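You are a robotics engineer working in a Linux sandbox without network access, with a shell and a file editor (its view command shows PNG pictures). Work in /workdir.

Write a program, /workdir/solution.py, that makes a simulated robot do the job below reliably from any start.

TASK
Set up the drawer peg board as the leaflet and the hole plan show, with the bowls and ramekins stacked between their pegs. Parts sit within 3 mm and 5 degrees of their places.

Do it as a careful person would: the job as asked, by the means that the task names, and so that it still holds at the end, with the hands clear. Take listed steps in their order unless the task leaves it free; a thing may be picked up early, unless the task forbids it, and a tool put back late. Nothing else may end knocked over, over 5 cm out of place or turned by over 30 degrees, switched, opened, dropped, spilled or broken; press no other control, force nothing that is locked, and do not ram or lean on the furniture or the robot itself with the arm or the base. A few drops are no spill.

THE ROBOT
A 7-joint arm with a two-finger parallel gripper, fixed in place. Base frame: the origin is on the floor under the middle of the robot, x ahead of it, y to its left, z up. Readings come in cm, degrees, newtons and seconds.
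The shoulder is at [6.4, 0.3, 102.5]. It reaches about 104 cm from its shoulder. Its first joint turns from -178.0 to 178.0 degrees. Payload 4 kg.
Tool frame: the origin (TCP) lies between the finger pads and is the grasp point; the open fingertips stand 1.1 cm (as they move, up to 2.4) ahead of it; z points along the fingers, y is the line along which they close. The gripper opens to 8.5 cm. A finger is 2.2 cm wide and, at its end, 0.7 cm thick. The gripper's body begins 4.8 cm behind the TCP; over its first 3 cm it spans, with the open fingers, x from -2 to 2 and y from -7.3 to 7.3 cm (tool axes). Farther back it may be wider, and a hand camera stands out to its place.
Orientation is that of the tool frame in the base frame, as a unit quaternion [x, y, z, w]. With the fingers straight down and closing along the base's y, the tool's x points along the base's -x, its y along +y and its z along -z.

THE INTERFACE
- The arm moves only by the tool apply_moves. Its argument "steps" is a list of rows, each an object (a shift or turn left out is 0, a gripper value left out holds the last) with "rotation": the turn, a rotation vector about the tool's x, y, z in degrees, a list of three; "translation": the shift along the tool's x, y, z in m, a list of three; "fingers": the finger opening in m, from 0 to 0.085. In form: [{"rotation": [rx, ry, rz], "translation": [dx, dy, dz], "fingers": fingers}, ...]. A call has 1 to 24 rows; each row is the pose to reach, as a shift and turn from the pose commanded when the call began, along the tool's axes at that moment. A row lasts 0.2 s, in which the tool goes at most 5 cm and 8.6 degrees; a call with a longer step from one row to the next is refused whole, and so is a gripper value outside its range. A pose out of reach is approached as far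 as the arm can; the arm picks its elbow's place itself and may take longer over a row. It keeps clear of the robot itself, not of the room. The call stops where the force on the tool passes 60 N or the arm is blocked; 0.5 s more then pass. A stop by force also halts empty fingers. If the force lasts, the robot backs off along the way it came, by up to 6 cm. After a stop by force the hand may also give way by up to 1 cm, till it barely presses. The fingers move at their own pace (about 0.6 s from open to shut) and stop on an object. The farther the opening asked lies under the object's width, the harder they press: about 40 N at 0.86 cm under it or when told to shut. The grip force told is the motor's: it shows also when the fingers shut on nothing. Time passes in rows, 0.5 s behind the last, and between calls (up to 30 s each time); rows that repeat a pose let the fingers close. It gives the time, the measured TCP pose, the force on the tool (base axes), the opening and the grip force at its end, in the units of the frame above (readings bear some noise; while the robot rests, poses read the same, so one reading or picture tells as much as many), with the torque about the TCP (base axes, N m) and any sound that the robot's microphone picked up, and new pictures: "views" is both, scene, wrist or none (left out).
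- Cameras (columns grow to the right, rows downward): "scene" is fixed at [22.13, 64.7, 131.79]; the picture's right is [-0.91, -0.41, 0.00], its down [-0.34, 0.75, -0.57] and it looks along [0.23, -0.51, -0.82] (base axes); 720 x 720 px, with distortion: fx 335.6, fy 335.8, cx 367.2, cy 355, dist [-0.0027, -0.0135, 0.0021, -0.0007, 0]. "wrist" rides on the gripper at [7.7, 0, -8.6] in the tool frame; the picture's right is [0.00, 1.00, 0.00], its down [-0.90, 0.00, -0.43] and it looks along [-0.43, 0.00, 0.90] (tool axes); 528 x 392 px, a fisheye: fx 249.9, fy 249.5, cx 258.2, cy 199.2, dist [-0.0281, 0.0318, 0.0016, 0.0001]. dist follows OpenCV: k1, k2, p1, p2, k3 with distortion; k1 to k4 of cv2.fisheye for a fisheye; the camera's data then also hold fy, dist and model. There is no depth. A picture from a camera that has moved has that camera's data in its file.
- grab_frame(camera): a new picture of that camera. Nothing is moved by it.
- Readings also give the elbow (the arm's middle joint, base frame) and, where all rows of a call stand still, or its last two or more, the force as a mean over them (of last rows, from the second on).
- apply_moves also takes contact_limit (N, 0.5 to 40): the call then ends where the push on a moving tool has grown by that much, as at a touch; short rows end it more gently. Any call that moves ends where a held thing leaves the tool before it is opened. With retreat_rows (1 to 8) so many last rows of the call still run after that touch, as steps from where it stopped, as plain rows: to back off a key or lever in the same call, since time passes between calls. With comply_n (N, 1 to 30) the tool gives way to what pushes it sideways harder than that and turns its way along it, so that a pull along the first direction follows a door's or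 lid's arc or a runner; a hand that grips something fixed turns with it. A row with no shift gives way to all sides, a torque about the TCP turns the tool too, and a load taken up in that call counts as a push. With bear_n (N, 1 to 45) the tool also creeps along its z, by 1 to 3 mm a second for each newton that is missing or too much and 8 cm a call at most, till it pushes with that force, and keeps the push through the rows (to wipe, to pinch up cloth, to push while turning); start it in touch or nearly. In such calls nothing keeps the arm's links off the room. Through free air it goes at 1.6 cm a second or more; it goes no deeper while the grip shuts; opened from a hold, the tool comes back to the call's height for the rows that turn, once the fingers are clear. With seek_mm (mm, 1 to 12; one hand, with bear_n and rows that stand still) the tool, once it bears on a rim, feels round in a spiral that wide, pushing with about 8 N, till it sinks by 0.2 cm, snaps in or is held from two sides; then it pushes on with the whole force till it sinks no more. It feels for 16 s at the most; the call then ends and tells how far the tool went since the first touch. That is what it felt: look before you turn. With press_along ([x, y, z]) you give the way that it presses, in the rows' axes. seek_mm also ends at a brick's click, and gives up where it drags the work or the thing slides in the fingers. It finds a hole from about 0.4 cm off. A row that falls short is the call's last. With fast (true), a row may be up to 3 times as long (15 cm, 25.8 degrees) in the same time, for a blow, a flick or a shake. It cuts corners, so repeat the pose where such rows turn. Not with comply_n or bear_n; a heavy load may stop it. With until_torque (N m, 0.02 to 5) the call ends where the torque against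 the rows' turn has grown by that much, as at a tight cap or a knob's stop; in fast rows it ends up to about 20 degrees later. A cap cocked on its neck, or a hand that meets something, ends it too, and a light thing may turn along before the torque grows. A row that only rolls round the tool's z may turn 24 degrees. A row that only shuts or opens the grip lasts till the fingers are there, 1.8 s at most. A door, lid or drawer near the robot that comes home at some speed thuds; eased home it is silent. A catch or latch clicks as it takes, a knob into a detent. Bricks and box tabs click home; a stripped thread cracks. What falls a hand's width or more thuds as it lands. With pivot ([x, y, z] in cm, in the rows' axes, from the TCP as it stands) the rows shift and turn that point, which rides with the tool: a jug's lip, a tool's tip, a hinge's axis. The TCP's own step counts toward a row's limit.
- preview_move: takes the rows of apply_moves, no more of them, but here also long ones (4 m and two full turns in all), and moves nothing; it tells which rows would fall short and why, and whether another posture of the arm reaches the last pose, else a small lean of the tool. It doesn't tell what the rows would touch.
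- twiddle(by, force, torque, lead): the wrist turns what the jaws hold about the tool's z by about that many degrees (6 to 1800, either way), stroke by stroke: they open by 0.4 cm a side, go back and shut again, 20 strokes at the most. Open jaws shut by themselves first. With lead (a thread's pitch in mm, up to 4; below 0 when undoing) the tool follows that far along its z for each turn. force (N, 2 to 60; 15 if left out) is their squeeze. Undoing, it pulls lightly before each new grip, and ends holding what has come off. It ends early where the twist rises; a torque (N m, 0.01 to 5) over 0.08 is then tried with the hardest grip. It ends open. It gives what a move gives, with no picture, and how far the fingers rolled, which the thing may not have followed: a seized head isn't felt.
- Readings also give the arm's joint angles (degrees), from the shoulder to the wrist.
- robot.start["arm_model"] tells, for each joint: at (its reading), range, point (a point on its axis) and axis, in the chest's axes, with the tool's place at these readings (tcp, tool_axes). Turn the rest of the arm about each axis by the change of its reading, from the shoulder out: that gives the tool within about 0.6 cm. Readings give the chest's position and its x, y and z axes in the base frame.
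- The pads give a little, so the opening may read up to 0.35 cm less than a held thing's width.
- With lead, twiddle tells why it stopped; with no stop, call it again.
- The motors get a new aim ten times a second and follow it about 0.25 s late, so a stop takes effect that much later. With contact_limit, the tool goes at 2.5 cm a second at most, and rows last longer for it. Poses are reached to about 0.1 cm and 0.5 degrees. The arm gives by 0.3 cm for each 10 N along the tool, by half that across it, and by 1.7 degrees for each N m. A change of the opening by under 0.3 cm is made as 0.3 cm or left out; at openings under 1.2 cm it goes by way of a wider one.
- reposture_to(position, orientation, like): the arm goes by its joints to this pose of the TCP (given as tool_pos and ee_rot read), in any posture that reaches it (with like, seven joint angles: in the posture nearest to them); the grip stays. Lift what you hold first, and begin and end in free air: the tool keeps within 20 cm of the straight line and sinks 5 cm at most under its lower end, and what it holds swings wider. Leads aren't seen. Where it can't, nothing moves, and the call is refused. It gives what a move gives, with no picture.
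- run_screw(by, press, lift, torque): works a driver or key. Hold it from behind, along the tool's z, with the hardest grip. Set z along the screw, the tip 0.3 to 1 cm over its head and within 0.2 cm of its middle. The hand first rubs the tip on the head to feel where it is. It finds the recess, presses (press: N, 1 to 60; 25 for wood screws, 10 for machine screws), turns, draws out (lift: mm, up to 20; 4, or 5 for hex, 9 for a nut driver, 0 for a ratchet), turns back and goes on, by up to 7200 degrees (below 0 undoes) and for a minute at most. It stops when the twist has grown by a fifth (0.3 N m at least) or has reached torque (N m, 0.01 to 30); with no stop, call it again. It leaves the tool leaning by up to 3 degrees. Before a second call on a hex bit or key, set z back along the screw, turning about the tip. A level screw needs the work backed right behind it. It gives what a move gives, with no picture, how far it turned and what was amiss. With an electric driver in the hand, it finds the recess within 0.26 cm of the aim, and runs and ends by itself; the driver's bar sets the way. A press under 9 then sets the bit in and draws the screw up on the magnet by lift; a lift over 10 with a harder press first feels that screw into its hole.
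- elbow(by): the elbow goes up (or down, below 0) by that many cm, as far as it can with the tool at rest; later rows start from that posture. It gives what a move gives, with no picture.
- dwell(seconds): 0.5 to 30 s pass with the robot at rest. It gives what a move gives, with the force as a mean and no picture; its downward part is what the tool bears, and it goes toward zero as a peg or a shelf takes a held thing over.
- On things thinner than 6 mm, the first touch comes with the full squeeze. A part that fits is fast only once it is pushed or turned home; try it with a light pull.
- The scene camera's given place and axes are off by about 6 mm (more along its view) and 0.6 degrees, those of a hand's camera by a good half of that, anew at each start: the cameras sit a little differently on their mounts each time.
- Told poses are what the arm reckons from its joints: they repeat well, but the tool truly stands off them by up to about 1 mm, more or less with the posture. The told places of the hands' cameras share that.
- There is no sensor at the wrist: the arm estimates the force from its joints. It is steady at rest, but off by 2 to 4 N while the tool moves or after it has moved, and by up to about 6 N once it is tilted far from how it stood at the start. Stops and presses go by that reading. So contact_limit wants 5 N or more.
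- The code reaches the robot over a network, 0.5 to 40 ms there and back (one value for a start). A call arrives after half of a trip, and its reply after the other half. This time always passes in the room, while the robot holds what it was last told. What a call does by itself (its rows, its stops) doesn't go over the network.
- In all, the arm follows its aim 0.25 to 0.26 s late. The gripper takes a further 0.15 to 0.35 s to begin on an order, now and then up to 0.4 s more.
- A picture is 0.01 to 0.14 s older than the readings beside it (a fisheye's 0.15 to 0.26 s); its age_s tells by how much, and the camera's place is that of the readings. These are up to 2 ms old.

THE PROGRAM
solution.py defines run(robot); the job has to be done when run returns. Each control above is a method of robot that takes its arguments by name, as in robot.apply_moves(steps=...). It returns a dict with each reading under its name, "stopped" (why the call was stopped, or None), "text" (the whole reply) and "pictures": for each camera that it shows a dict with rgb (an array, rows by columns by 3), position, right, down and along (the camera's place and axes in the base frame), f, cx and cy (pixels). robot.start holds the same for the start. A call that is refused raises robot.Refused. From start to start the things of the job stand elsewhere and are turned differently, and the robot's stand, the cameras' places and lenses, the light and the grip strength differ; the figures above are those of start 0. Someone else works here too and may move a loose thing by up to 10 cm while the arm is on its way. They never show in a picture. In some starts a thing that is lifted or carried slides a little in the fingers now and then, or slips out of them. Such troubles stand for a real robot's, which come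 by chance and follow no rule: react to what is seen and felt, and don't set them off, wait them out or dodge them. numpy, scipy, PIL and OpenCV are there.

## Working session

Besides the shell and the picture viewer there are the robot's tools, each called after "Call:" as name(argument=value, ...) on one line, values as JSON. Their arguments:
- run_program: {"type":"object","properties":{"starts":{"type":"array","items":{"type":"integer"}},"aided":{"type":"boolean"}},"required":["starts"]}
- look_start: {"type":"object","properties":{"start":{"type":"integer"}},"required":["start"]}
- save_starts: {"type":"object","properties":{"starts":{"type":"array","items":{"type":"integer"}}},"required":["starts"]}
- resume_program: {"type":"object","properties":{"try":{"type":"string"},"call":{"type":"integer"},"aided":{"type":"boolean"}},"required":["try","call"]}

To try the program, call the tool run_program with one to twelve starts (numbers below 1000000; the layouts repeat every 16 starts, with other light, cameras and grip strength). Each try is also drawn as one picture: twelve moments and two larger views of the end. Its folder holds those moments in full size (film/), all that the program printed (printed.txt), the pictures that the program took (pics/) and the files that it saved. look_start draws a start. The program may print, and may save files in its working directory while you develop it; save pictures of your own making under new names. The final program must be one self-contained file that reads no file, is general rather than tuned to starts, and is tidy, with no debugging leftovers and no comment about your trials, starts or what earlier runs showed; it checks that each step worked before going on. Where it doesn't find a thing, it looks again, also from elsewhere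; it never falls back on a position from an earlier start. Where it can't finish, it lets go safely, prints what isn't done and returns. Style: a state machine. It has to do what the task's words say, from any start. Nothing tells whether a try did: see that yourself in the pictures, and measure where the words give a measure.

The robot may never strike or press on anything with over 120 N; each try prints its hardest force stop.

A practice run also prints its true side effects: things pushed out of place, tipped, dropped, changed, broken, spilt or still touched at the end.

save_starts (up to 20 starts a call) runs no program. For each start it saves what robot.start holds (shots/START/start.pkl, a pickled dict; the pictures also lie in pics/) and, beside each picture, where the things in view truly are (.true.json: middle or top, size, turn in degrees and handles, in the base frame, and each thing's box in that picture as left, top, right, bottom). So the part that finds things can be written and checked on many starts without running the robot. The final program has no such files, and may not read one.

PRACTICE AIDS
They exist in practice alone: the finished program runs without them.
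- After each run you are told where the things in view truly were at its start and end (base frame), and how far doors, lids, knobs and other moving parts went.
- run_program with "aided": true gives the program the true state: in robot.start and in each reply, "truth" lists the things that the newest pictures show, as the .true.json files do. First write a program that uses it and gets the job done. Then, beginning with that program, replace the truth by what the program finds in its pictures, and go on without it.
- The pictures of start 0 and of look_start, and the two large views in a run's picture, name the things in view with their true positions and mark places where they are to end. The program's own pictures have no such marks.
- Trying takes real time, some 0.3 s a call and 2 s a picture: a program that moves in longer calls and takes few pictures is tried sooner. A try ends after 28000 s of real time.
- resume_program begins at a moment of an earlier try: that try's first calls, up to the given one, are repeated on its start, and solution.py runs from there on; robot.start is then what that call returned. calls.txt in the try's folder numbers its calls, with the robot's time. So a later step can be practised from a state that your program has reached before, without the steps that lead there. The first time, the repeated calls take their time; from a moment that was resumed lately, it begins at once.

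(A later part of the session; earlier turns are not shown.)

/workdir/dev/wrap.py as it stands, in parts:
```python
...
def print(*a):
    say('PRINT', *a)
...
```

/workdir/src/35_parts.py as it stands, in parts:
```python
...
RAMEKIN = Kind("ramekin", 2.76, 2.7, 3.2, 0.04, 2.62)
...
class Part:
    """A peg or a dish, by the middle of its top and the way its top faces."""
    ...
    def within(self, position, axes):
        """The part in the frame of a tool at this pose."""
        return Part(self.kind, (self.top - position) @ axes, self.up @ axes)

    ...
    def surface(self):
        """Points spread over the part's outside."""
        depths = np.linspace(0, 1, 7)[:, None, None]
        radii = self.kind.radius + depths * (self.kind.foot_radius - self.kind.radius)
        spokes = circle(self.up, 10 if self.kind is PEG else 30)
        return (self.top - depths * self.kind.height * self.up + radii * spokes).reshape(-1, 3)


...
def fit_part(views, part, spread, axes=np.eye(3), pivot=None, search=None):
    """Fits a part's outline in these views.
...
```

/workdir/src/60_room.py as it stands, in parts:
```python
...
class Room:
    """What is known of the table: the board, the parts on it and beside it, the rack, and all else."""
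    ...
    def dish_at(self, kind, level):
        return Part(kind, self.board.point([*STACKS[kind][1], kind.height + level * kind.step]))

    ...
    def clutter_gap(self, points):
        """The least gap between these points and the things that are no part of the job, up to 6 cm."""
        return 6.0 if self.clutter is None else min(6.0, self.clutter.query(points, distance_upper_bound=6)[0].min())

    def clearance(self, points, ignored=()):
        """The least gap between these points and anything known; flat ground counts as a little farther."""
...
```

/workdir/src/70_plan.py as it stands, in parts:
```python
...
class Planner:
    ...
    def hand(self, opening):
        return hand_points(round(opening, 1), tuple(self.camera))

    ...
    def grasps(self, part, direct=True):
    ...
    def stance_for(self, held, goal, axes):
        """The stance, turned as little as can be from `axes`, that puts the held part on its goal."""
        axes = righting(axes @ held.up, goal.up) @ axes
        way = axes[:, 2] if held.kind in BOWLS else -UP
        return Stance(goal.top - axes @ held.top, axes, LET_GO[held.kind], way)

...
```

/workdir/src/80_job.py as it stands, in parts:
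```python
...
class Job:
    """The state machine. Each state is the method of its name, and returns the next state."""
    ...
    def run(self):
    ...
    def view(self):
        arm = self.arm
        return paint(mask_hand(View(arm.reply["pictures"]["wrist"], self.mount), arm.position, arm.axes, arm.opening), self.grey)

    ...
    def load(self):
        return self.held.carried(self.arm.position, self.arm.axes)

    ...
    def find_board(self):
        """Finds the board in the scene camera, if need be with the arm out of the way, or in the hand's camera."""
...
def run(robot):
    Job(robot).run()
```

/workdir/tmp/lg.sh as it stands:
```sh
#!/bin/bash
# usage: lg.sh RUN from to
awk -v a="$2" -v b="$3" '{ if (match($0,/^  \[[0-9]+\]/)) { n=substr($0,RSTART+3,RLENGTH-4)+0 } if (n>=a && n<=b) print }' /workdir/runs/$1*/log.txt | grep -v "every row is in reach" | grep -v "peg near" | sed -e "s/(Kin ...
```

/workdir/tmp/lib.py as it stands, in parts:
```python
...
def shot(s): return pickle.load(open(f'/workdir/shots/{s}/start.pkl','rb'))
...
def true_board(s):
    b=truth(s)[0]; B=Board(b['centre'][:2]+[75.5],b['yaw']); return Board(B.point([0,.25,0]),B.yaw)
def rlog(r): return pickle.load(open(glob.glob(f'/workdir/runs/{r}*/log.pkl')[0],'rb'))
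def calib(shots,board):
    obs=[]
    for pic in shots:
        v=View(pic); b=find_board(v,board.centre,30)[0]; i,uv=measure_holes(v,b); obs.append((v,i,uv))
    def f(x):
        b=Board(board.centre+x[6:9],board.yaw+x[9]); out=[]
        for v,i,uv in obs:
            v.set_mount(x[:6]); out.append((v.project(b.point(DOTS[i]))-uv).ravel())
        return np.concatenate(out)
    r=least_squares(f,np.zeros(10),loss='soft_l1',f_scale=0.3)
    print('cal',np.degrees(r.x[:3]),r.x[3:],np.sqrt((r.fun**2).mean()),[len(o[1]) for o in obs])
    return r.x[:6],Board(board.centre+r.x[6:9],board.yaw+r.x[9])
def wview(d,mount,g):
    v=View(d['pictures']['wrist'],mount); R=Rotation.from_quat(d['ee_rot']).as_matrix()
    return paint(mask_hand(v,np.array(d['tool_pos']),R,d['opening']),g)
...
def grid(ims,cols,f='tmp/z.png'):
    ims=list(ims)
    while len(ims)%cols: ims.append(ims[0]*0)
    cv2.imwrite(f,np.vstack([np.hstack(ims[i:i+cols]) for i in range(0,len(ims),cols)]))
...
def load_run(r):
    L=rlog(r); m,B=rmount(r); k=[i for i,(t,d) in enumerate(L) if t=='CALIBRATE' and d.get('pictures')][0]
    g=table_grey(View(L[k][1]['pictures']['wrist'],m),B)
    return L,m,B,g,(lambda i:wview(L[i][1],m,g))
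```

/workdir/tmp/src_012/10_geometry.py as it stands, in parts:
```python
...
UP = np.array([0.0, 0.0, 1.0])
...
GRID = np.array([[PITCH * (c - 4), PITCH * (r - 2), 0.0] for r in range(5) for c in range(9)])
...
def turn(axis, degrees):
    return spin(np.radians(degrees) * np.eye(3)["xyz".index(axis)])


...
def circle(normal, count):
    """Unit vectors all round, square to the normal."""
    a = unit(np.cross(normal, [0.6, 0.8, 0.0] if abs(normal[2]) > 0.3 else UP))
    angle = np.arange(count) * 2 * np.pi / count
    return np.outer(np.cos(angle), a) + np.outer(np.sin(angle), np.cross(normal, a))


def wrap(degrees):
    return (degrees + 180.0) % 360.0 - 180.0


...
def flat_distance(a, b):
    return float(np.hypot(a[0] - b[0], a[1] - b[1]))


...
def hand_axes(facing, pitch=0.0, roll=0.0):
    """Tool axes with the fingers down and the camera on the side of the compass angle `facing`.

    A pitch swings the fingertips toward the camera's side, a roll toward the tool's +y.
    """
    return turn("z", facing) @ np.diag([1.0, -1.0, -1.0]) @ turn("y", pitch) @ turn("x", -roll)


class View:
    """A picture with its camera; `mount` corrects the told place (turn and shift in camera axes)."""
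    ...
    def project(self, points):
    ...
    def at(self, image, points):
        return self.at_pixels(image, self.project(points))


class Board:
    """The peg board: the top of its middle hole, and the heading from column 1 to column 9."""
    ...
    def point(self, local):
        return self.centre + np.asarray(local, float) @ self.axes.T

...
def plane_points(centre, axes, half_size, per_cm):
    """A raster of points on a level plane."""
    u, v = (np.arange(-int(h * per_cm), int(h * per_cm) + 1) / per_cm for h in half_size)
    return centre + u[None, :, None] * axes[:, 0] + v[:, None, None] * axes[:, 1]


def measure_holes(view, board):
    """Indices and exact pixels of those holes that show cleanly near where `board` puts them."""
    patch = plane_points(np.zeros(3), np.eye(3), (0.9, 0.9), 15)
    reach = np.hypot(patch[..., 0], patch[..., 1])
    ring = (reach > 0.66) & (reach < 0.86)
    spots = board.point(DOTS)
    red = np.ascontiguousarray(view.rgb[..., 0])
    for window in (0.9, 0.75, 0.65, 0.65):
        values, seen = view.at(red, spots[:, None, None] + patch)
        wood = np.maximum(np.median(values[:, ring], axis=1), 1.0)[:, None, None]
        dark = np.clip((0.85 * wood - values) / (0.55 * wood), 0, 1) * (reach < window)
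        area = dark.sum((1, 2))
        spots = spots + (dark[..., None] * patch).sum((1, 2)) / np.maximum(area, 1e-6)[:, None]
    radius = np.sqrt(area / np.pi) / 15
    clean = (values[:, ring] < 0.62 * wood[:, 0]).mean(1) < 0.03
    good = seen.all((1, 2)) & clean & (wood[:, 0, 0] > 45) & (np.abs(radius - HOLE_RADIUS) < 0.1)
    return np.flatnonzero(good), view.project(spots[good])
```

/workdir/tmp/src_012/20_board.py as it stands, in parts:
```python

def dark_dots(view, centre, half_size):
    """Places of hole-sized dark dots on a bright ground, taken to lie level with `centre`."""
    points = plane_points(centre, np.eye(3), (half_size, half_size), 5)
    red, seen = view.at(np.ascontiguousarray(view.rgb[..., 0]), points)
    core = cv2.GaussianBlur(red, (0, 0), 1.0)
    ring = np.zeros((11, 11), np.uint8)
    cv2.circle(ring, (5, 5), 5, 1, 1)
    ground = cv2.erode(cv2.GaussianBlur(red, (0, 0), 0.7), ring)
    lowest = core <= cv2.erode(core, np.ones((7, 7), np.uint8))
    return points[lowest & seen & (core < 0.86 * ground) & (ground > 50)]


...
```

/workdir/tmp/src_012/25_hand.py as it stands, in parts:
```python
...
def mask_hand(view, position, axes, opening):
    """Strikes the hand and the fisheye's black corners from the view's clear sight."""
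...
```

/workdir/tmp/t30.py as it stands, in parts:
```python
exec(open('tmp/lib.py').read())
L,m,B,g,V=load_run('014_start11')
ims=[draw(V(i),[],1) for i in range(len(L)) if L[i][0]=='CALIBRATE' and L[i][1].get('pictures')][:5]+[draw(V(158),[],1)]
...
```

View /workdir/tmp/z.png

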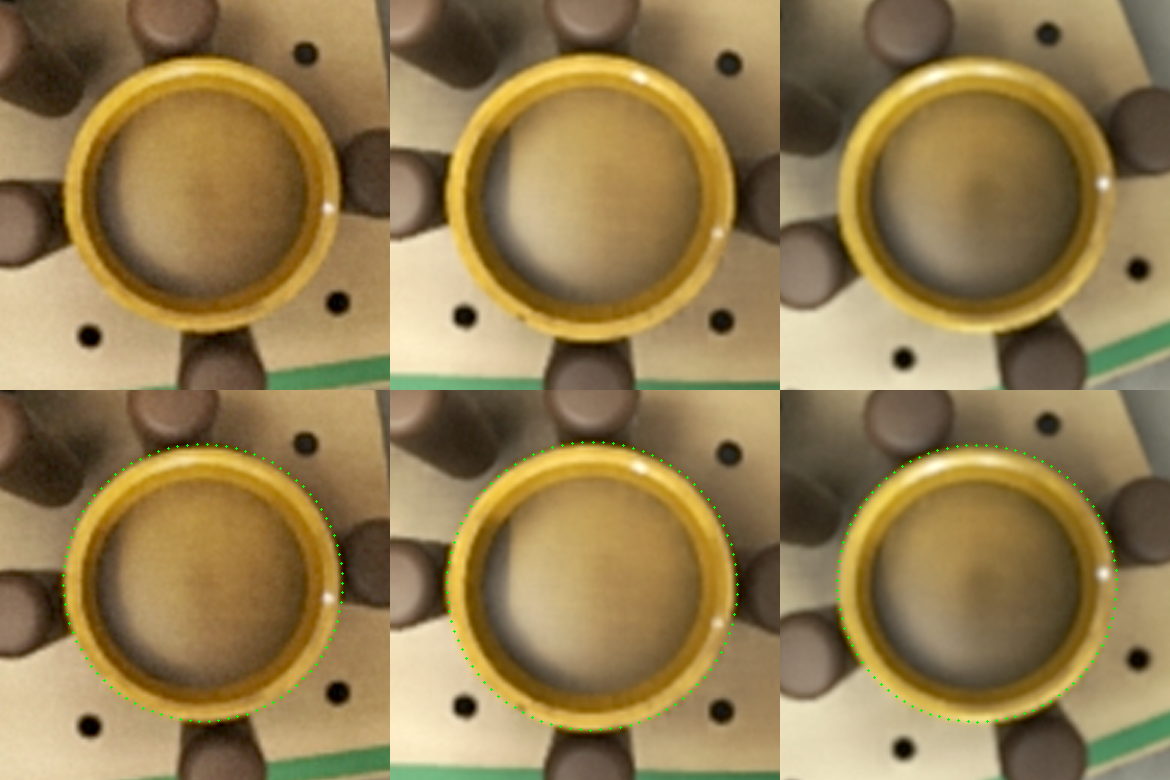

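```bash
cd /workdir && cat > tmp/t32b.py <<'E'
exec(open('tmp/lib.py').read())
C=pickle.load(open('tmp/ramchecks.pkl','rb'))
ims=[]
for (r,i,d,m,g,c,y,lev,n) in C:
    v=wview(d,m,g); room=Room(Board(c,y)); place=room.dish_at(RAMEKIN,lev)
    f=fit_part([v],place,(0.7,0.7,0,0,0,0))
    rad=np.linspace(1.9,3.4,151); pts=f.top+rad[None,:,None]*circle(UP,180)[:,None]
    out=[]
    for im,sg,lo,hi in ((v.strength['ramekin'],-1,2.5,3.1),(v.even[...,0],-1,2.5,3.1),(v.even[...,2],1,2.5,3.1),(v.mask['ramekin'],-1,2.5,3.1),(v.even[...,1],1,2.1,2.6)):
        s=v.at(np.ascontiguousarray(im),pts)[0]; gr=sg*(s[:,6:]-s[:,:-6]); rr=rad[3:-3]; gr[:,(rr<lo)|(rr>hi)]=-1e3
        e=rr[gr.argmax(1)]; out.append(f'{np.median(e):.3f}±{np.median(np.abs(e-np.median(e))):.2f}')
    print(r,i,lev,n,round(c[2],2),*out)
    ims.append(cv2.resize(v.at(v.rgb,pts)[0].astype(np.uint8)[...,::-1],None,fx=0.8,fy=2))
grid(ims,12)
E
python3 tmp/t32b.py
```

```text
014_start10 408 0 10 75.48 2.740±0.05 2.750±0.03 2.630±0.13 2.820±0.04 2.180±0.06
014_start10 418 0 8 75.48 2.745±0.06 2.745±0.04 2.635±0.13 2.820±0.04 2.160±0.03
014_start10 438 1 11 75.48 2.760±0.04 2.750±0.03 2.500±0.00 2.820±0.05 2.450±0.01
014_start10 458 2 10 75.48 2.800±0.04 2.765±0.05 2.540±0.04 2.830±0.02 2.450±0.05
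014_start10 483 2 10 75.48 2.790±0.05 2.750±0.05 2.520±0.02 2.840±0.03 2.445±0.05
014_start12 400 0 8 75.53 2.720±0.04 2.740±0.05 2.595±0.09 2.810±0.04 2.430±0.05
014_start12 420 1 11 75.54 2.750±0.03 2.740±0.04 2.500±0.00 2.810±0.05 2.440±0.02
014_start12 455 1 12 75.49 2.745±0.04 2.740±0.04 2.500±0.00 2.800±0.05 2.440±0.02
014_start12 475 2 11 75.51 2.780±0.04 2.760±0.05 2.585±0.08 2.810±0.03 2.440±0.05
014_start12 501 2 11 75.51 2.780±0.03 2.760±0.02 2.500±0.00 2.830±0.05 2.440±0.02
014_start13 434 0 7 75.52 2.740±0.03 2.740±0.06 2.630±0.13 2.770±0.03 2.400±0.08
014_start13 454 1 10 75.5 2.740±0.03 2.730±0.04 2.500±0.00 2.800±0.04 2.425±0.02
014_start13 474 2 11 75.52 2.790±0.03 2.770±0.03 2.500±0.00 2.830±0.05 2.440±0.02
014_start13 499 2 11 75.48 2.790±0.04 2.770±0.03 2.500±0.00 2.835±0.05 2.440±0.03
```

View /workdir/tmp/z.png

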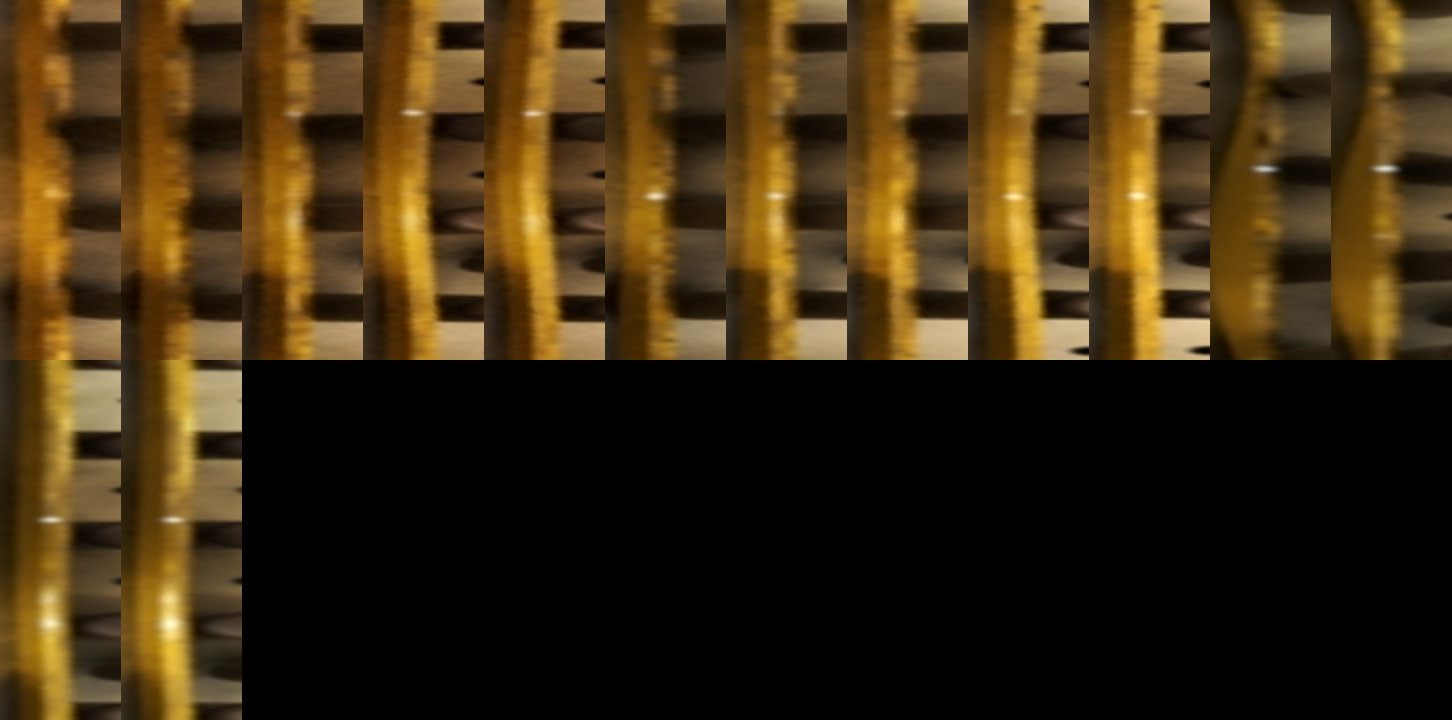

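```bash
cd /workdir && cat > tmp/t33.py <<'E'
exec(open('tmp/lib.py').read())
src=open('src/20_board.py').read()
s=src[src.index('def measure_holes'):src.index('def dark_dots')].replace('measure_holes','mh').replace('return np.flatnonzero(good), view.project(spots[good])','return radius,seen.all((1,2)),clean,wood[:,0,0]')
exec(s)
for r,idx in (('014_start11',(11,12,158)),('014_start10',(5,6))):
    L,m,B,g,V=load_run(r)
    for i in idx:
        rad,seen,clean,wood=mh(V(i),B); k=seen&clean
        print(r,i,np.round(rad[k],2),wood[k].min(),wood[k].max())
E
python3 tmp/t33.py
```

```text
Traceback (most recent call last):
  File "/workdir/tmp/t33.py", line 3, in <module>
    s=src[src.index('def measure_holes'):src.index('def dark_dots')].replace('measure_holes','mh').replace('return np.flatnonzero(good), view.project(spots[good])','return radius,seen.all((1,2)),clean,wood[:,0,0]')
          ~~~~~~~~~^^^^^^^^^^^^^^^^^^^^^
ValueError: substring not found
```

```bash
cd /workdir && grep -n "^def \|^class " src/10_geometry.py src/20_board.py | cut -c1-80 | tail -14; sed -i "s#src=open('src/20_board.py').read()#src=open('solution.py').read()#" tmp/t33.py; python3 tmp/t33.py
```

```text
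src/10_geometry.py:55:def angle_between(a, b):
src/10_geometry.py:59:def righting(direction, wanted):
src/10_geometry.py:66:def between(path, step):
src/10_geometry.py:77:def hand_axes(facing, pitch=0.0, roll=0.0):
src/10_geometry.py:85:class View:
src/10_geometry.py:137:class Board:
src/10_geometry.py:155:def plane_points(centre, axes, half_size, per_cm):
src/10_geometry.py:161:def measure_holes(view, board):
src/20_board.py:3:def dark_dots(view, centre, half_size):
src/20_board.py:15:def grow_lattice(dots, seed):
src/20_board.py:41:def fit_board(view, board, holes, pixels, free_height):
src/20_board.py:51:def outline_fit(view, board):
src/20_board.py:67:def find_board(view, around, half_size, least=14):
src/20_board.py:102:def fit_mount(sights, board, mount=None):
014_start11 11 [0.29 0.28 0.29 0.3  0.33 0.29 0.29 0.29 0.29 0.31 0.32 0.33 0.35 0.33 0.3  0.3  0.3  0.3  0.31 0.33 0.38 0.35 0.34 0.29 0.3  0.31 0.31 0.3  0.31 0.36 0.37 0.33 0.3  0.31 0.3
 0.29 0.3  0.33 0.35 0.37 0.33] 253.95703 255.0
014_start11 12 [0.34 0.34 0.34 0.34 0.34 0.33 0.33 0.35 0.35 0.35 0.33 0.34 0.34 0.32 0.35 0.35 0.34 0.35 0.36 0.38 0.34 0.34 0.34 0.33 0.34 0.37 0.39 0.36 0.34 0.34 0.33 0.35 0.36 0.39] 219.10742 255.0
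014_start11 158 [0.29 0.29 0.46 0.29 0.3  0.   0.3  0.3  0.3  0.31 0.32 0.34 0.3  0.3  0.31 0.33 0.34 0.37] 36.306152 255.0Traceback (most recent call last):
  File "/workdir/tmp/t33.py", line 8, in <module>
    rad,seen,clean,wood=mh(V(i),B); k=seen&clean
                           ~^^^
  File "<string>", line 52, in <lambda>
  File "<string>", line 22, in wview
KeyError: 'wrist'
```

```bash
cd /workdir && ls shots | wc -l && cat > tmp/t34.py <<'E'
exec(open('tmp/lib.py').read())
import os
rows=[]
for s in sorted(map(int,os.listdir('shots'))):
    d=shot(s); p=d['pictures']['wrist']; v=View(p); B=true_board(s)
    mask_hand(v,np.array(d['tool_pos']),Rotation.from_quat(d['ee_rot']).as_matrix(),d['opening'])
    c,seen=v.at(v.rgb,B.point(GRID[:36]+[2,2,0])); 
    local = plane_points(np.array([0.0, -0.25, -1.5]), np.eye(3), (23.0, 15.0), 2).reshape(-1, 3)
    local = local[(np.abs(local[:, 0]) > 20.5) | (np.abs(local[:, 1]) > 13.0)]
    t,s2=v.at(v.rgb,B.point(local))
    if seen.sum()>5: rows.append((np.median(c[seen],0).sum(),s,np.median(c[seen],0).round(),np.median(t[s2],0).round()))
rows.sort(key=lambda r:r[0])
print(len(rows))
for r in rows[:6]+rows[-8:]: print(*r[1:])
E
python3 tmp/t34.py
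```

```text
16
16
5 [171. 136.  79.] [95. 86. 69.]
1 [189. 145.  82.] [97. 82. 67.]
14 [182. 151.  97.] [89. 81. 74.]
15 [187. 153.  96.] [111. 102.  82.]
6 [185. 155. 104.] [107.  99.  85.]
2 [189. 158.  98.] [105.  98.  78.]
0 [190. 168. 114.] [126. 121.  98.]
10 [206. 167. 100.] [143. 129.  99.]
7 [230. 182. 119.] [141. 121.  99.]
8 [216. 189. 129.] [133. 125. 108.]
13 [209. 190. 137.] [131. 132. 114.]
4 [225. 192. 140.] [136. 128. 117.]
12 [234. 204. 140.] [144. 138. 113.]
11 [254. 254. 186.] [201. 183. 158.]
```

Call:
save_starts(starts=[100,101,102,103,104,105,106,107,108,109,110,111,112,113,114,115,116,117,118,119])

```text
shots/100: start.pkl, pics/000_scene.true.json, pics/000_wrist.true.json
shots/101: start.pkl, pics/000_scene.true.json, pics/000_wrist.true.json
shots/102: start.pkl, pics/000_scene.true.json, pics/000_wrist.true.json
shots/103: start.pkl, pics/000_scene.true.json, pics/000_wrist.true.json
shots/104: start.pkl, pics/000_scene.true.json, pics/000_wrist.true.json
shots/105: start.pkl, pics/000_scene.true.json, pics/000_wrist.true.json
shots/106: start.pkl, pics/000_scene.true.json, pics/000_wrist.true.json
shots/107: start.pkl, pics/000_scene.true.json, pics/000_wrist.true.json
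shots/108: start.pkl, pics/000_scene.true.json, pics/000_wrist.true.json
shots/109: start.pkl, pics/000_scene.true.json, pics/000_wrist.true.json
shots/110: start.pkl, pics/000_scene.true.json, pics/000_wrist.true.json
shots/111: start.pkl, pics/000_scene.true.json, pics/000_wrist.true.json
shots/112: start.pkl, pics/000_scene.true.json, pics/000_wrist.true.json
shots/113: start.pkl, pics/000_scene.true.json, pics/000_wrist.true.json
shots/114: start.pkl, pics/000_scene.true.json, pics/000_wrist.true.json
shots/115: start.pkl, pics/000_scene.true.json, pics/000_wrist.true.json
shots/116: start.pkl, pics/000_scene.true.json, pics/000_wrist.true.json
shots/117: start.pkl, pics/000_scene.true.json, pics/000_wrist.true.json
shots/118: start.pkl, pics/000_scene.true.json, pics/000_wrist.true.json
shots/119: start.pkl, pics/000_scene.true.json, pics/000_wrist.true.json
```

Call:
save_starts(starts=[120,121,122,123,124,125,126,127,128,129,130,131,132,133,134,135,136,137,138,139])

```text
shots/120: start.pkl, pics/000_scene.true.json, pics/000_wrist.true.json
shots/121: start.pkl, pics/000_scene.true.json, pics/000_wrist.true.json
shots/122: start.pkl, pics/000_scene.true.json, pics/000_wrist.true.json
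shots/123: start.pkl, pics/000_scene.true.json, pics/000_wrist.true.json
shots/124: start.pkl, pics/000_scene.true.json, pics/000_wrist.true.json
shots/125: start.pkl, pics/000_scene.true.json, pics/000_wrist.true.json
shots/126: start.pkl, pics/000_scene.true.json, pics/000_wrist.true.json
shots/127: start.pkl, pics/000_scene.true.json, pics/000_wrist.true.json
shots/128: start.pkl, pics/000_scene.true.json, pics/000_wrist.true.json
shots/129: start.pkl, pics/000_scene.true.json, pics/000_wrist.true.json
shots/130: start.pkl, pics/000_scene.true.json, pics/000_wrist.true.json
shots/131: start.pkl, pics/000_scene.true.json, pics/000_wrist.true.json
shots/132: start.pkl, pics/000_scene.true.json, pics/000_wrist.true.json
shots/133: start.pkl, pics/000_scene.true.json, pics/000_wrist.true.json
shots/134: start.pkl, pics/000_scene.true.json, pics/000_wrist.true.json
shots/135: start.pkl, pics/000_scene.true.json, pics/000_wrist.true.json
shots/136: start.pkl, pics/000_scene.true.json, pics/000_wrist.true.json
shots/137: start.pkl, pics/000_scene.true.json, pics/000_wrist.true.json
shots/138: start.pkl, pics/000_scene.true.json, pics/000_wrist.true.json
shots/139: start.pkl, pics/000_scene.true.json, pics/000_wrist.true.json
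```

Call:
save_starts(starts=[140,141,142,143,144,145,146,147,148,149,150,151,152,153,154,155,156,157,158,159])

```text
shots/140: start.pkl, pics/000_scene.true.json, pics/000_wrist.true.json
shots/141: start.pkl, pics/000_scene.true.json, pics/000_wrist.true.json
shots/142: start.pkl, pics/000_scene.true.json, pics/000_wrist.true.json
shots/143: start.pkl, pics/000_scene.true.json, pics/000_wrist.true.json
shots/144: start.pkl, pics/000_scene.true.json, pics/000_wrist.true.json
shots/145: start.pkl, pics/000_scene.true.json, pics/000_wrist.true.json
shots/146: start.pkl, pics/000_scene.true.json, pics/000_wrist.true.json
shots/147: start.pkl, pics/000_scene.true.json, pics/000_wrist.true.json
shots/148: start.pkl, pics/000_scene.true.json, pics/000_wrist.true.json
shots/149: start.pkl, pics/000_scene.true.json, pics/000_wrist.true.json
shots/150: start.pkl, pics/000_scene.true.json, pics/000_wrist.true.json
shots/151: start.pkl, pics/000_scene.true.json, pics/000_wrist.true.json
shots/152: start.pkl, pics/000_scene.true.json, pics/000_wrist.true.json
shots/153: start.pkl, pics/000_scene.true.json, pics/000_wrist.true.json
shots/154: start.pkl, pics/000_scene.true.json, pics/000_wrist.true.json
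shots/155: start.pkl, pics/000_scene.true.json, pics/000_wrist.true.json
shots/156: start.pkl, pics/000_scene.true.json, pics/000_wrist.true.json
shots/157: start.pkl, pics/000_scene.true.json, pics/000_wrist.true.json
shots/158: start.pkl, pics/000_scene.true.json, pics/000_wrist.true.json
shots/159: start.pkl, pics/000_scene.true.json, pics/000_wrist.true.json
```

```bash
cd /workdir && cat >> tmp/t34.py <<'E'
print(' '.join(f'{r[1]}:{int(r[3][1])}' for r in rows))
ims=[]
for r in rows[:4]+rows[-4:]:
    im=shot(r[1])['pictures']['wrist']['rgb'][...,::-1].copy(); cv2.putText(im,str(r[1]),(5,25),0,0.8,(0,255,0),2); ims.append(cv2.resize(im,None,fx=.75,fy=.75,interpolation=cv2.INTER_AREA))
grid(ims,4)
# scene board detection everywhere
for s in sorted(map(int,os.listdir('shots'))):
    if s<100: continue
    d=shot(s); B=true_board(s); f=find_board(View(d['pictures']['scene']),np.array([40,20,75.5]),75)
    if not f or flat_distance(f[0].centre,B.centre)>2 or abs(wrap(f[0].yaw-B.yaw))>4: print('scene',s,f and (B.local(f[0].centre),f[0].yaw-B.yaw,f[1]))
E
python3 tmp/t34.py
```

```text
76
5 [171. 136.  79.] [95. 86. 69.]
125 [159. 137.  93.] [101.  95.  79.]
142 [169. 138.  86.] [85. 78. 73.]
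1 [189. 145.  82.] [97. 82. 67.]
120 [180. 145.  96.] [95. 87. 82.]
147 [187. 147.  89.] [116.  99.  79.]
12 [234. 204. 140.] [144. 138. 113.]
116 [238. 201. 142.] [138. 131. 115.]
111 [235. 201. 147.] [117. 104. 115.]
144 [242. 205. 138.] [165. 148. 119.]
139 [238. 207. 145.] [148. 140. 122.]
156 [254. 207. 137.] [163. 138. 103.]
157 [243. 215. 155.] [152. 146. 124.]
11 [254. 254. 186.] [201. 183. 158.]
5:86 125:95 142:78 1:82 120:87 147:99 110:85 14:81 133:102 15:102 141:124 6:99 2:98 109:113 3:102 124:93 138:102 150:104 140:100 119:114 146:111 9:98 0:121 130:114 145:114 10:129 127:114 152:108 102:106 103:112 118:103 123:123 132:107 100:118 129:93 105:114 106:109 122:121 108:97 137:123 101:107 151:120 155:112 159:132 112:123 153:118 154:124 113:92 117:111 121:129 134:113 7:121 8:125 13:132 131:126 104:124 136:120 107:136 135:138 149:115 115:139 4:128 126:118 148:125 143:141 128:142 158:104 114:131 12:138 116:131 111:104 144:148 139:140 156:138 157:146 11:183
scene 138 (array([19.51,  0.37, -0.46]), -0.13228511341296212, np.int64(17))
```

View /workdir/tmp/z.png

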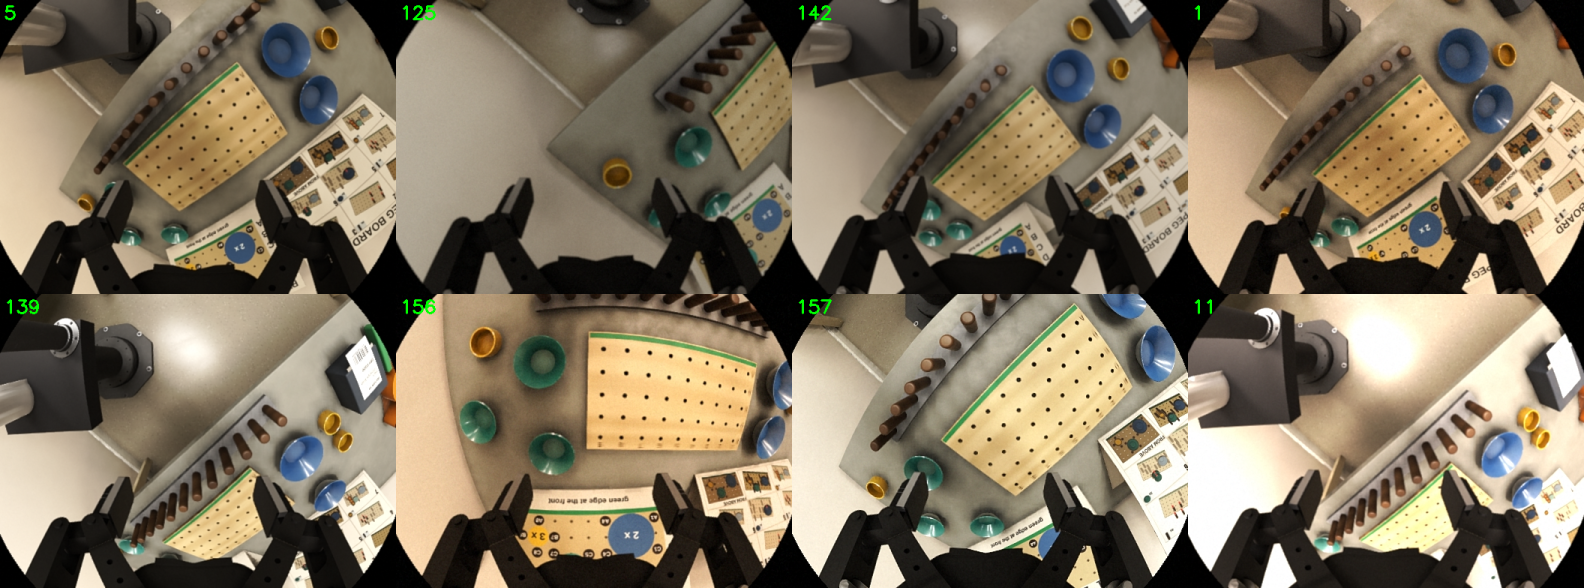

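```bash
cd /workdir && tmp/lg.sh 014_start10 47 68 170 | grep -v "^##" | sed -e 's/ q=\[[^]]*\]//' ; echo; tmp/lg.sh 014_start13 47 68 170 | grep -E "found|load|insert|board|placed"; grep -h "insert from" runs/014_*/log.txt | awk '{printf "%s ", $(NF-1)}'
```

```text
  [48] n=11 t=101.8 p=[36.4, 24.43, 87.16] F=[1.7, -0.3, -2.1] op=3.4 PIC  
   found [0.05 0.06 0.  ] (array([0.86]), array([36.42, 24.51, 83.46]), ['truth-mine [-0.02 -0.01 -0.06] tilt 0'])
  [49] n=3 t=103.0 p=[36.44, 24.47, 86.32] F=[1.4, 1.8, -0.8] op=3.4   
  [50] n=9 t=105.3 p=[36.39, 24.52, 82.63] F=[1.9, 1.0, -2.4] op=3.4   
  [51] n=2 t=106.6 p=[36.39, 24.52, 82.64] F=[2.1, 0.9, -2.2] op=1.97   
  [52] n=4 t=107.9 p=[36.4, 24.56, 84.17] F=[2.3, 1.4, -0.9] op=1.97   
  [53] n=5 t=109.4 p=[36.39, 24.53, 94.52] F=[2.5, 2.0, -0.5] op=1.97   
  [55] n=11 t=112.3 p=[57.92, 21.48, 94.51] F=[1.8, 0.6, -0.5] op=1.97 PIC  
   board 34 39 [0.   0.03 0.05] -0.0 0.09
   load [ 0.02 -0.01  0.  ] [-0.24 -0.43 -0.  ] [[0.95 0.46 1.  ]] top [57.93 21.5  95.34] lean 0.58 ['truth-mine [-0.01  0.04 -0.04] tilt 0']
  [56] n=7 t=114.3 p=[57.91, 21.51, 86.93] F=[1.5, -0.5, -0.7] op=1.97 PIC  
   board 26 33 [-0.   -0.01 -0.01] -0.01 0.1
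   load [ 0.01 -0.02  0.  ] [ 0.07 -0.34  0.  ] [[1.   0.33 1.  ]] top [57.91 21.55 87.76] lean 0.42 ['truth-mine [ 0.   -0.02 -0.06] tilt 1']
  [57] n=6 t=116.2 p=[57.98, 21.56, 84.77] F=[1.3, 0.0, 0.9] op=1.97   
  [58] n=6 t=117.9 p=[58.0, 21.58, 84.12] F=[2.7, 0.8, -0.4] op=1.97   
  [59] n=13 t=120.2 p=[57.99, 21.58, 83.61] F=[1.1, 1.0, 0.7] op=1.97  stopped in row 9: the force on the tool changed by as much as was a
   insert from [0.02 0.02 0.37] depth 0.14 False
   miss depth 0.14
  [60] n=5 t=121.7 p=[57.97, 21.57, 86.1] F=[2.3, 1.8, -0.2] op=1.97   
   setback INSERT ('peg', 'C1') -> INSERT call 60
  [61] n=5 t=123.2 p=[57.9, 21.55, 86.97] F=[0.4, 0.7, -2.2] op=1.97 PIC  
   board 27 33 [-0.01  0.01 -0.01] -0.01 0.12
   load [-0.    0.05 -0.  ] [0.4  0.13 0.01] [[1.   1.   0.89]] top [57.92 21.54 87.8 ] lean 0.38 ['truth-mine [-0.02  0.03 -0.1 ] tilt 1']
  [62] n=6 t=125.0 p=[57.93, 21.56, 84.73] F=[0.1, 0.3, -0.5] op=1.97   
  [63] n=5 t=126.5 p=[57.85, 21.48, 84.15] F=[0.7, 2.4, 0.6] op=1.97   
  [64] n=3 t=127.6 p=[57.93, 21.57, 83.94] F=[2.6, 2.2, 0.3] op=1.97   
  [65] n=12 t=130.5 p=[57.94, 21.54, 82.76] F=[1.5, 0.9, 4.8] op=1.97   
   insert from [0.02 0.06 0.21] depth 0.97 False
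  [66] n=2 t=132.2 p=[57.93, 21.54, 82.76] F=[2.8, 1.6, -0.2] op=3.05   
  [67] n=5 t=133.7 p=[57.93, 21.57, 85.44] F=[1.4, -1.3, 0.2] op=3.05   
  [68] n=5 t=135.2 p=[57.92, 21.56, 89.13] F=[1.6, 0.7, -1.3] op=3.05 PIC  
   placed C1 [-0.01  0.03 -0.09] 0.08 [1. 1. 1.] ['truth-mine [0.05 0.04 0.03] tilt 0']

   found [0.01 0.1  0.  ] (array([0.82]), array([20.42, 32.17, 83.49]), ['truth-mine [ 0.08 -0.07 -0.09] tilt 0'])
   board 28 43 [-0.02 -0.01  0.01] -0.01 0.08
   load [ 0.04 -0.07  0.  ] [-0.53 -1.03 -0.  ] [[1.   0.38 0.9 ]] top [35.63 45.67 95.4 ] lean 1.04 ['truth-mine [-0.04 -0.09 -0.1 ] tilt 0']
   board 28 38 [ 0.02 -0.02  0.03] 0.0 0.08
   load [ 0.01  0.12 -0.  ] [ 0.87 -0.41  0.02] [[1.   0.31 1.  ]] top [35.82 45.65 87.76] lean 1.1 ['truth-mine [-0.04 -0.03 -0.06] tilt 1']
   insert from [-0.    0.05  0.44] depth 0.04 False
   board 27 38 [-0.    0.02 -0.03] -0.01 0.08
   load [-0.01  0.07  0.  ] [0.5  0.36 0.02] [[1.   0.62 1.  ]] top [35.74 45.56 87.79] lean 0.67 ['truth-mine [-0.01 -0.01 -0.09] tilt 1']
   insert from [-0.01 -0.03  0.44] depth 0.96 False
   placed C1 [ 0.03 -0.05 -0.05] 0.14 [1. 1. 1.] ['truth-mine [0.02 0.11 0.  ] tilt 0']
0.99 0.14 0.97 0.93 0.95 0.95 0.95 0.91 0.87 0.83 0.91 0.94 0.95 0.94 0.93 0.91 0.91 0.97 0.93 0.92 0.91 0.91 0.83 0.87 0.82 0.92 0.96 0.95 0.89 0.83 0.89 0.96 0.95 0.04 0.96 0.95 0.89 0.82 0.85 0.97 0.87 0.92 0.95 0.97 0.98 
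```

```bash
cd /workdir && grep -E "^     (ramekin|teal|blue)|survey:|relay|setback" runs/014_start12/log.txt | cut -c1-120; tmp/lg.sh 014_start12 362 425 150 | grep -E "^##|found|load|set down" | tr '\n' ';' | cut -c1-1800
```

```text
survey: seated 0 stacked [0, 0, 0] loose PPPPPPPPPPPPBBTTTRRR
     blue bowl [-27.32  -7.98   3.5 ] 0 [0.99 1.   1.   1.  ]
     blue bowl [-26.97   5.4    3.5 ] 0 [1. 1. 1. 1.]
     teal bowl [26.33 -5.88  2.29] 0 [1. 1. 1. 1.]
     teal bowl [39.61  4.25  2.29] 0 [1.   1.   0.92 0.97]
     teal bowl [25.02 10.68  2.29] 0 [1.   0.97 0.98 0.95]
     ramekin [ 36.97 -10.56   1.7 ] 0 [0.89 0.89 0.86 0.75]
     ramekin [-37.77 -15.65   1.7 ] 0 [0.79 0.57 0.59 0.86]
     ramekin [-39.1   -3.54   1.7 ] 0 [0.9  0.9  0.86 0.78]
   relay to [32.5 -2.5  0.1]
   setback CHOOSE ('ramekin', 2) -> SURVEY call 420
survey: seated 12 stacked [2, 3, 2] loose R
     ramekin [-39.12  -3.61   1.7 ] 0 [0.92 0.83 0.82 0.91]
survey: seated 12 stacked [2, 3, 3] loose 
## CHOOSE ('teal bowl', 2);## APPROACH ('ramekin', 0);   found [ 0.   -0.08  0.  ] (array([1.]), array([ 40.45, -25.8 ,  77.25]), []);   found [ 0.02 -0.02  0.  ] (array([0.91]), array([ 40.46, -25.82,  77.25]), []);## GRASP ('ramekin', 0);## CARRY ('ramekin', 0);   load [-0.   -0.    0.02] [[0.66]] top [ 48.61 -21.51  88.87] lean 0.6 [];## SET_DOWN ('ramekin', 0);   set down at [-0.04  0.01  0.17] False way [ 0.  0. -1.];## RELEASE ('ramekin', 0);## CHOOSE ('ramekin', 0);## APPROACH ('ramekin', 0);   found [-0.08  0.07  0.  ] (array([0.97]), array([ 48.57, -21.41,  77.19]), []);   found [ 0.02 -0.03  0.  ] (array([0.91]), array([ 48.59, -21.44,  77.19]), []);## GRASP ('ramekin', 0);## CARRY ('ramekin', 0);   load [0.   0.   0.08] [[0.63]] top [47.74 -0.95 89.05] lean 0.69 [];## SET_DOWN ('ramekin',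 0);   set down at [-0.02  0.03  0.15] False way [ 0.  0. -1.];## RELEASE ('ramekin', 0);## CHECK_DISH ('ramekin', 0);## CHOOSE ('ramekin', 0);## APPROACH ('ramekin', 1);   found [-0.05  0.02  0.  ] (array([0.96]), array([37.03, 49.12, 77.25]), []);   found [0.02 0.02 0.  ] (array([0.82]), array([37.05, 49.14, 77.25]), []);## GRASP ('ramekin', 1);## CARRY ('ramekin', 1);   load [0.   0.   0.08] [[0.66]] top [47.53 -1.   88.7 ] lean 0.42 [];## SET_DOWN ('ramekin', 1);   set down at [-0.03  0.02  0.19] False way [ 0.  0. -1.];## RELEASE ('ramekin', 1);## CHECK_DISH ('ramekin', 1);## CHOOSE ('ramekin', 1);## SURVEY ('ramekin', 2);
```

```bash
cd /workdir && cat > tmp/replay.py <<'E'
exec(open('/workdir/tmp/lib.py').read())
def truth_near(*a): return ''
def say(*a): pass
class Stop(BaseException): pass
class Fake:
    class Refused(Exception): pass
    def __init__(s,L,upto): s.L=L; s.upto=upto; s.start=L[0][1]; s.log=[0]; s.tag=''
    def __getattr__(s,name):
        def call(**kw):
            i=len(s.log)
            if i>s.upto: raise Stop
            if s.L[i][0]!=s.tag: print('diverged at',i,s.L[i][0],s.tag); raise Stop
            s.log.append(0); return s.L[i][1]
        return call
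def replay(r,upto):
    L=rlog(r); j=Job(Fake(L,upto))
    try: j.run()
    except Stop: pass
    return j,L
E
cat > tmp/t35.py <<'E'
exec(open('tmp/replay.py').read())
t=time.time(); j,L=replay('014_start12',420); print(time.time()-t, len(j.robot.log))
room,pl=j.room,j.planner; B=room.board
part=[p for p in room.loose][0]; print(B.local(part.top), room.clutter_gap(part.surface()))
pts=room.clutter.data; near=pts[np.hypot(*(pts-part.top)[:,:2].T)<14]; print(np.round(B.local(near),1)[np.argsort(np.hypot(*(near-part.top)[:,:2].T))][:12].tolist())
G=pl.grasps(part); print(len(G),[(round(g.cost,1),round(np.degrees(np.arccos(-g.axes[2,2])))) for g in G[:8]])
for lev in range(3):
  room.stacked[RAMEKIN]=lev
  for pitch in (0,5,10,15,20):
    axes=hand_axes(0,pitch); held=Part(RAMEKIN,[0,0,0]).within(-0.9*UP-1.3*axes[:,2],axes); goal=room.dish_at(RAMEKIN,lev); out=[]
    for ang in range(0,360,15):
        a=turn('z',B.yaw+ang)@axes; st=pl.stance_for(held,goal,a); hand=pl.hand(st.opening)@st.axes.T
        gap=room.clearance(np.concatenate([hand+st.position+b*UP for b in (0,1.5,2,3,5)]),[room.dish_at(RAMEKIN,k) for k in range(lev)])
        if gap>-0.4: out.append((ang,round(gap,2)))
    print(lev,pitch,out[:12])
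E
python3 tmp/t35.py
```

```text
31.79102325439453 421
[-39.14  -3.56   1.76] 1.048767384236768
[[-35.5, -4.7, 2.5], [-35.5, -4.7, 0.5], [-35.6, -1.2, 1.0], [-35.4, -6.0, 2.4], [-35.4, -6.0, 0.4], [-35.7, -0.7, 1.0], [-39.8, -8.0, 1.5], [-39.8, -8.0, -0.5], [-43.0, -6.6, -0.8], [-43.0, -6.6, 1.2], [-34.2, -4.4, 3.0], [-34.2, -4.4, 1.0]]
0 []
0 0 [(135, -0.1), (315, -0.1)]
0 5 []
0 10 []
0 15 []
0 20 []
1 0 [(30, -0.17), (45, 0.15), (60, -0.17), (120, -0.17), (135, 0.28), (150, -0.17), (210, -0.17), (225, 0.15), (240, -0.17), (300, -0.17), (315, 0.28), (330, -0.17)]
1 5 [(30, -0.3), (45, 0.1), (60, -0.3), (120, -0.3), (135, 0.1), (150, -0.3), (210, -0.3), (225, 0.1), (240, -0.3), (300, -0.3), (315, 0.1), (330, -0.3)]
1 10 [(45, -0.11), (135, -0.11), (225, -0.11), (315, -0.11)]
1 15 [(45, -0.34), (135, -0.34), (225, -0.34), (315, -0.34)]
1 20 []
2 0 [(30, -0.08), (45, 0.73), (60, -0.08), (120, -0.08), (135, 0.78), (150, -0.08), (210, -0.08), (225, 0.73), (240, -0.08), (300, -0.08), (315, 0.78), (330, -0.08)]
2 5 [(30, -0.12), (45, 0.73), (60, -0.12), (120, -0.12), (135, 0.74), (150, -0.12), (210, -0.12), (225, 0.73), (240, -0.12), (300, -0.12), (315, 0.74), (330, -0.12)]
2 10 [(30, -0.15), (45, 0.7), (60, -0.15), (120, -0.15), (135, 0.7), (150, -0.15), (210, -0.15), (225, 0.7), (240, -0.15), (300, -0.15), (315, 0.7), (330, -0.15)]
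2 15 [(30, -0.18), (45, 0.6), (60, -0.18), (120, -0.18), (135, 0.6), (150, -0.18), (210, -0.18), (225, 0.6), (240, -0.18), (300, -0.18), (315, 0.6), (330, -0.18)]
2 20 [(30, -0.19), (45, 0.53), (60, -0.19), (120, -0.19), (135, 0.53), (150, -0.19), (210, -0.19), (225, 0.53), (240, -0.19), (300, -0.19), (315, 0.53), (330, -0.19)]
```

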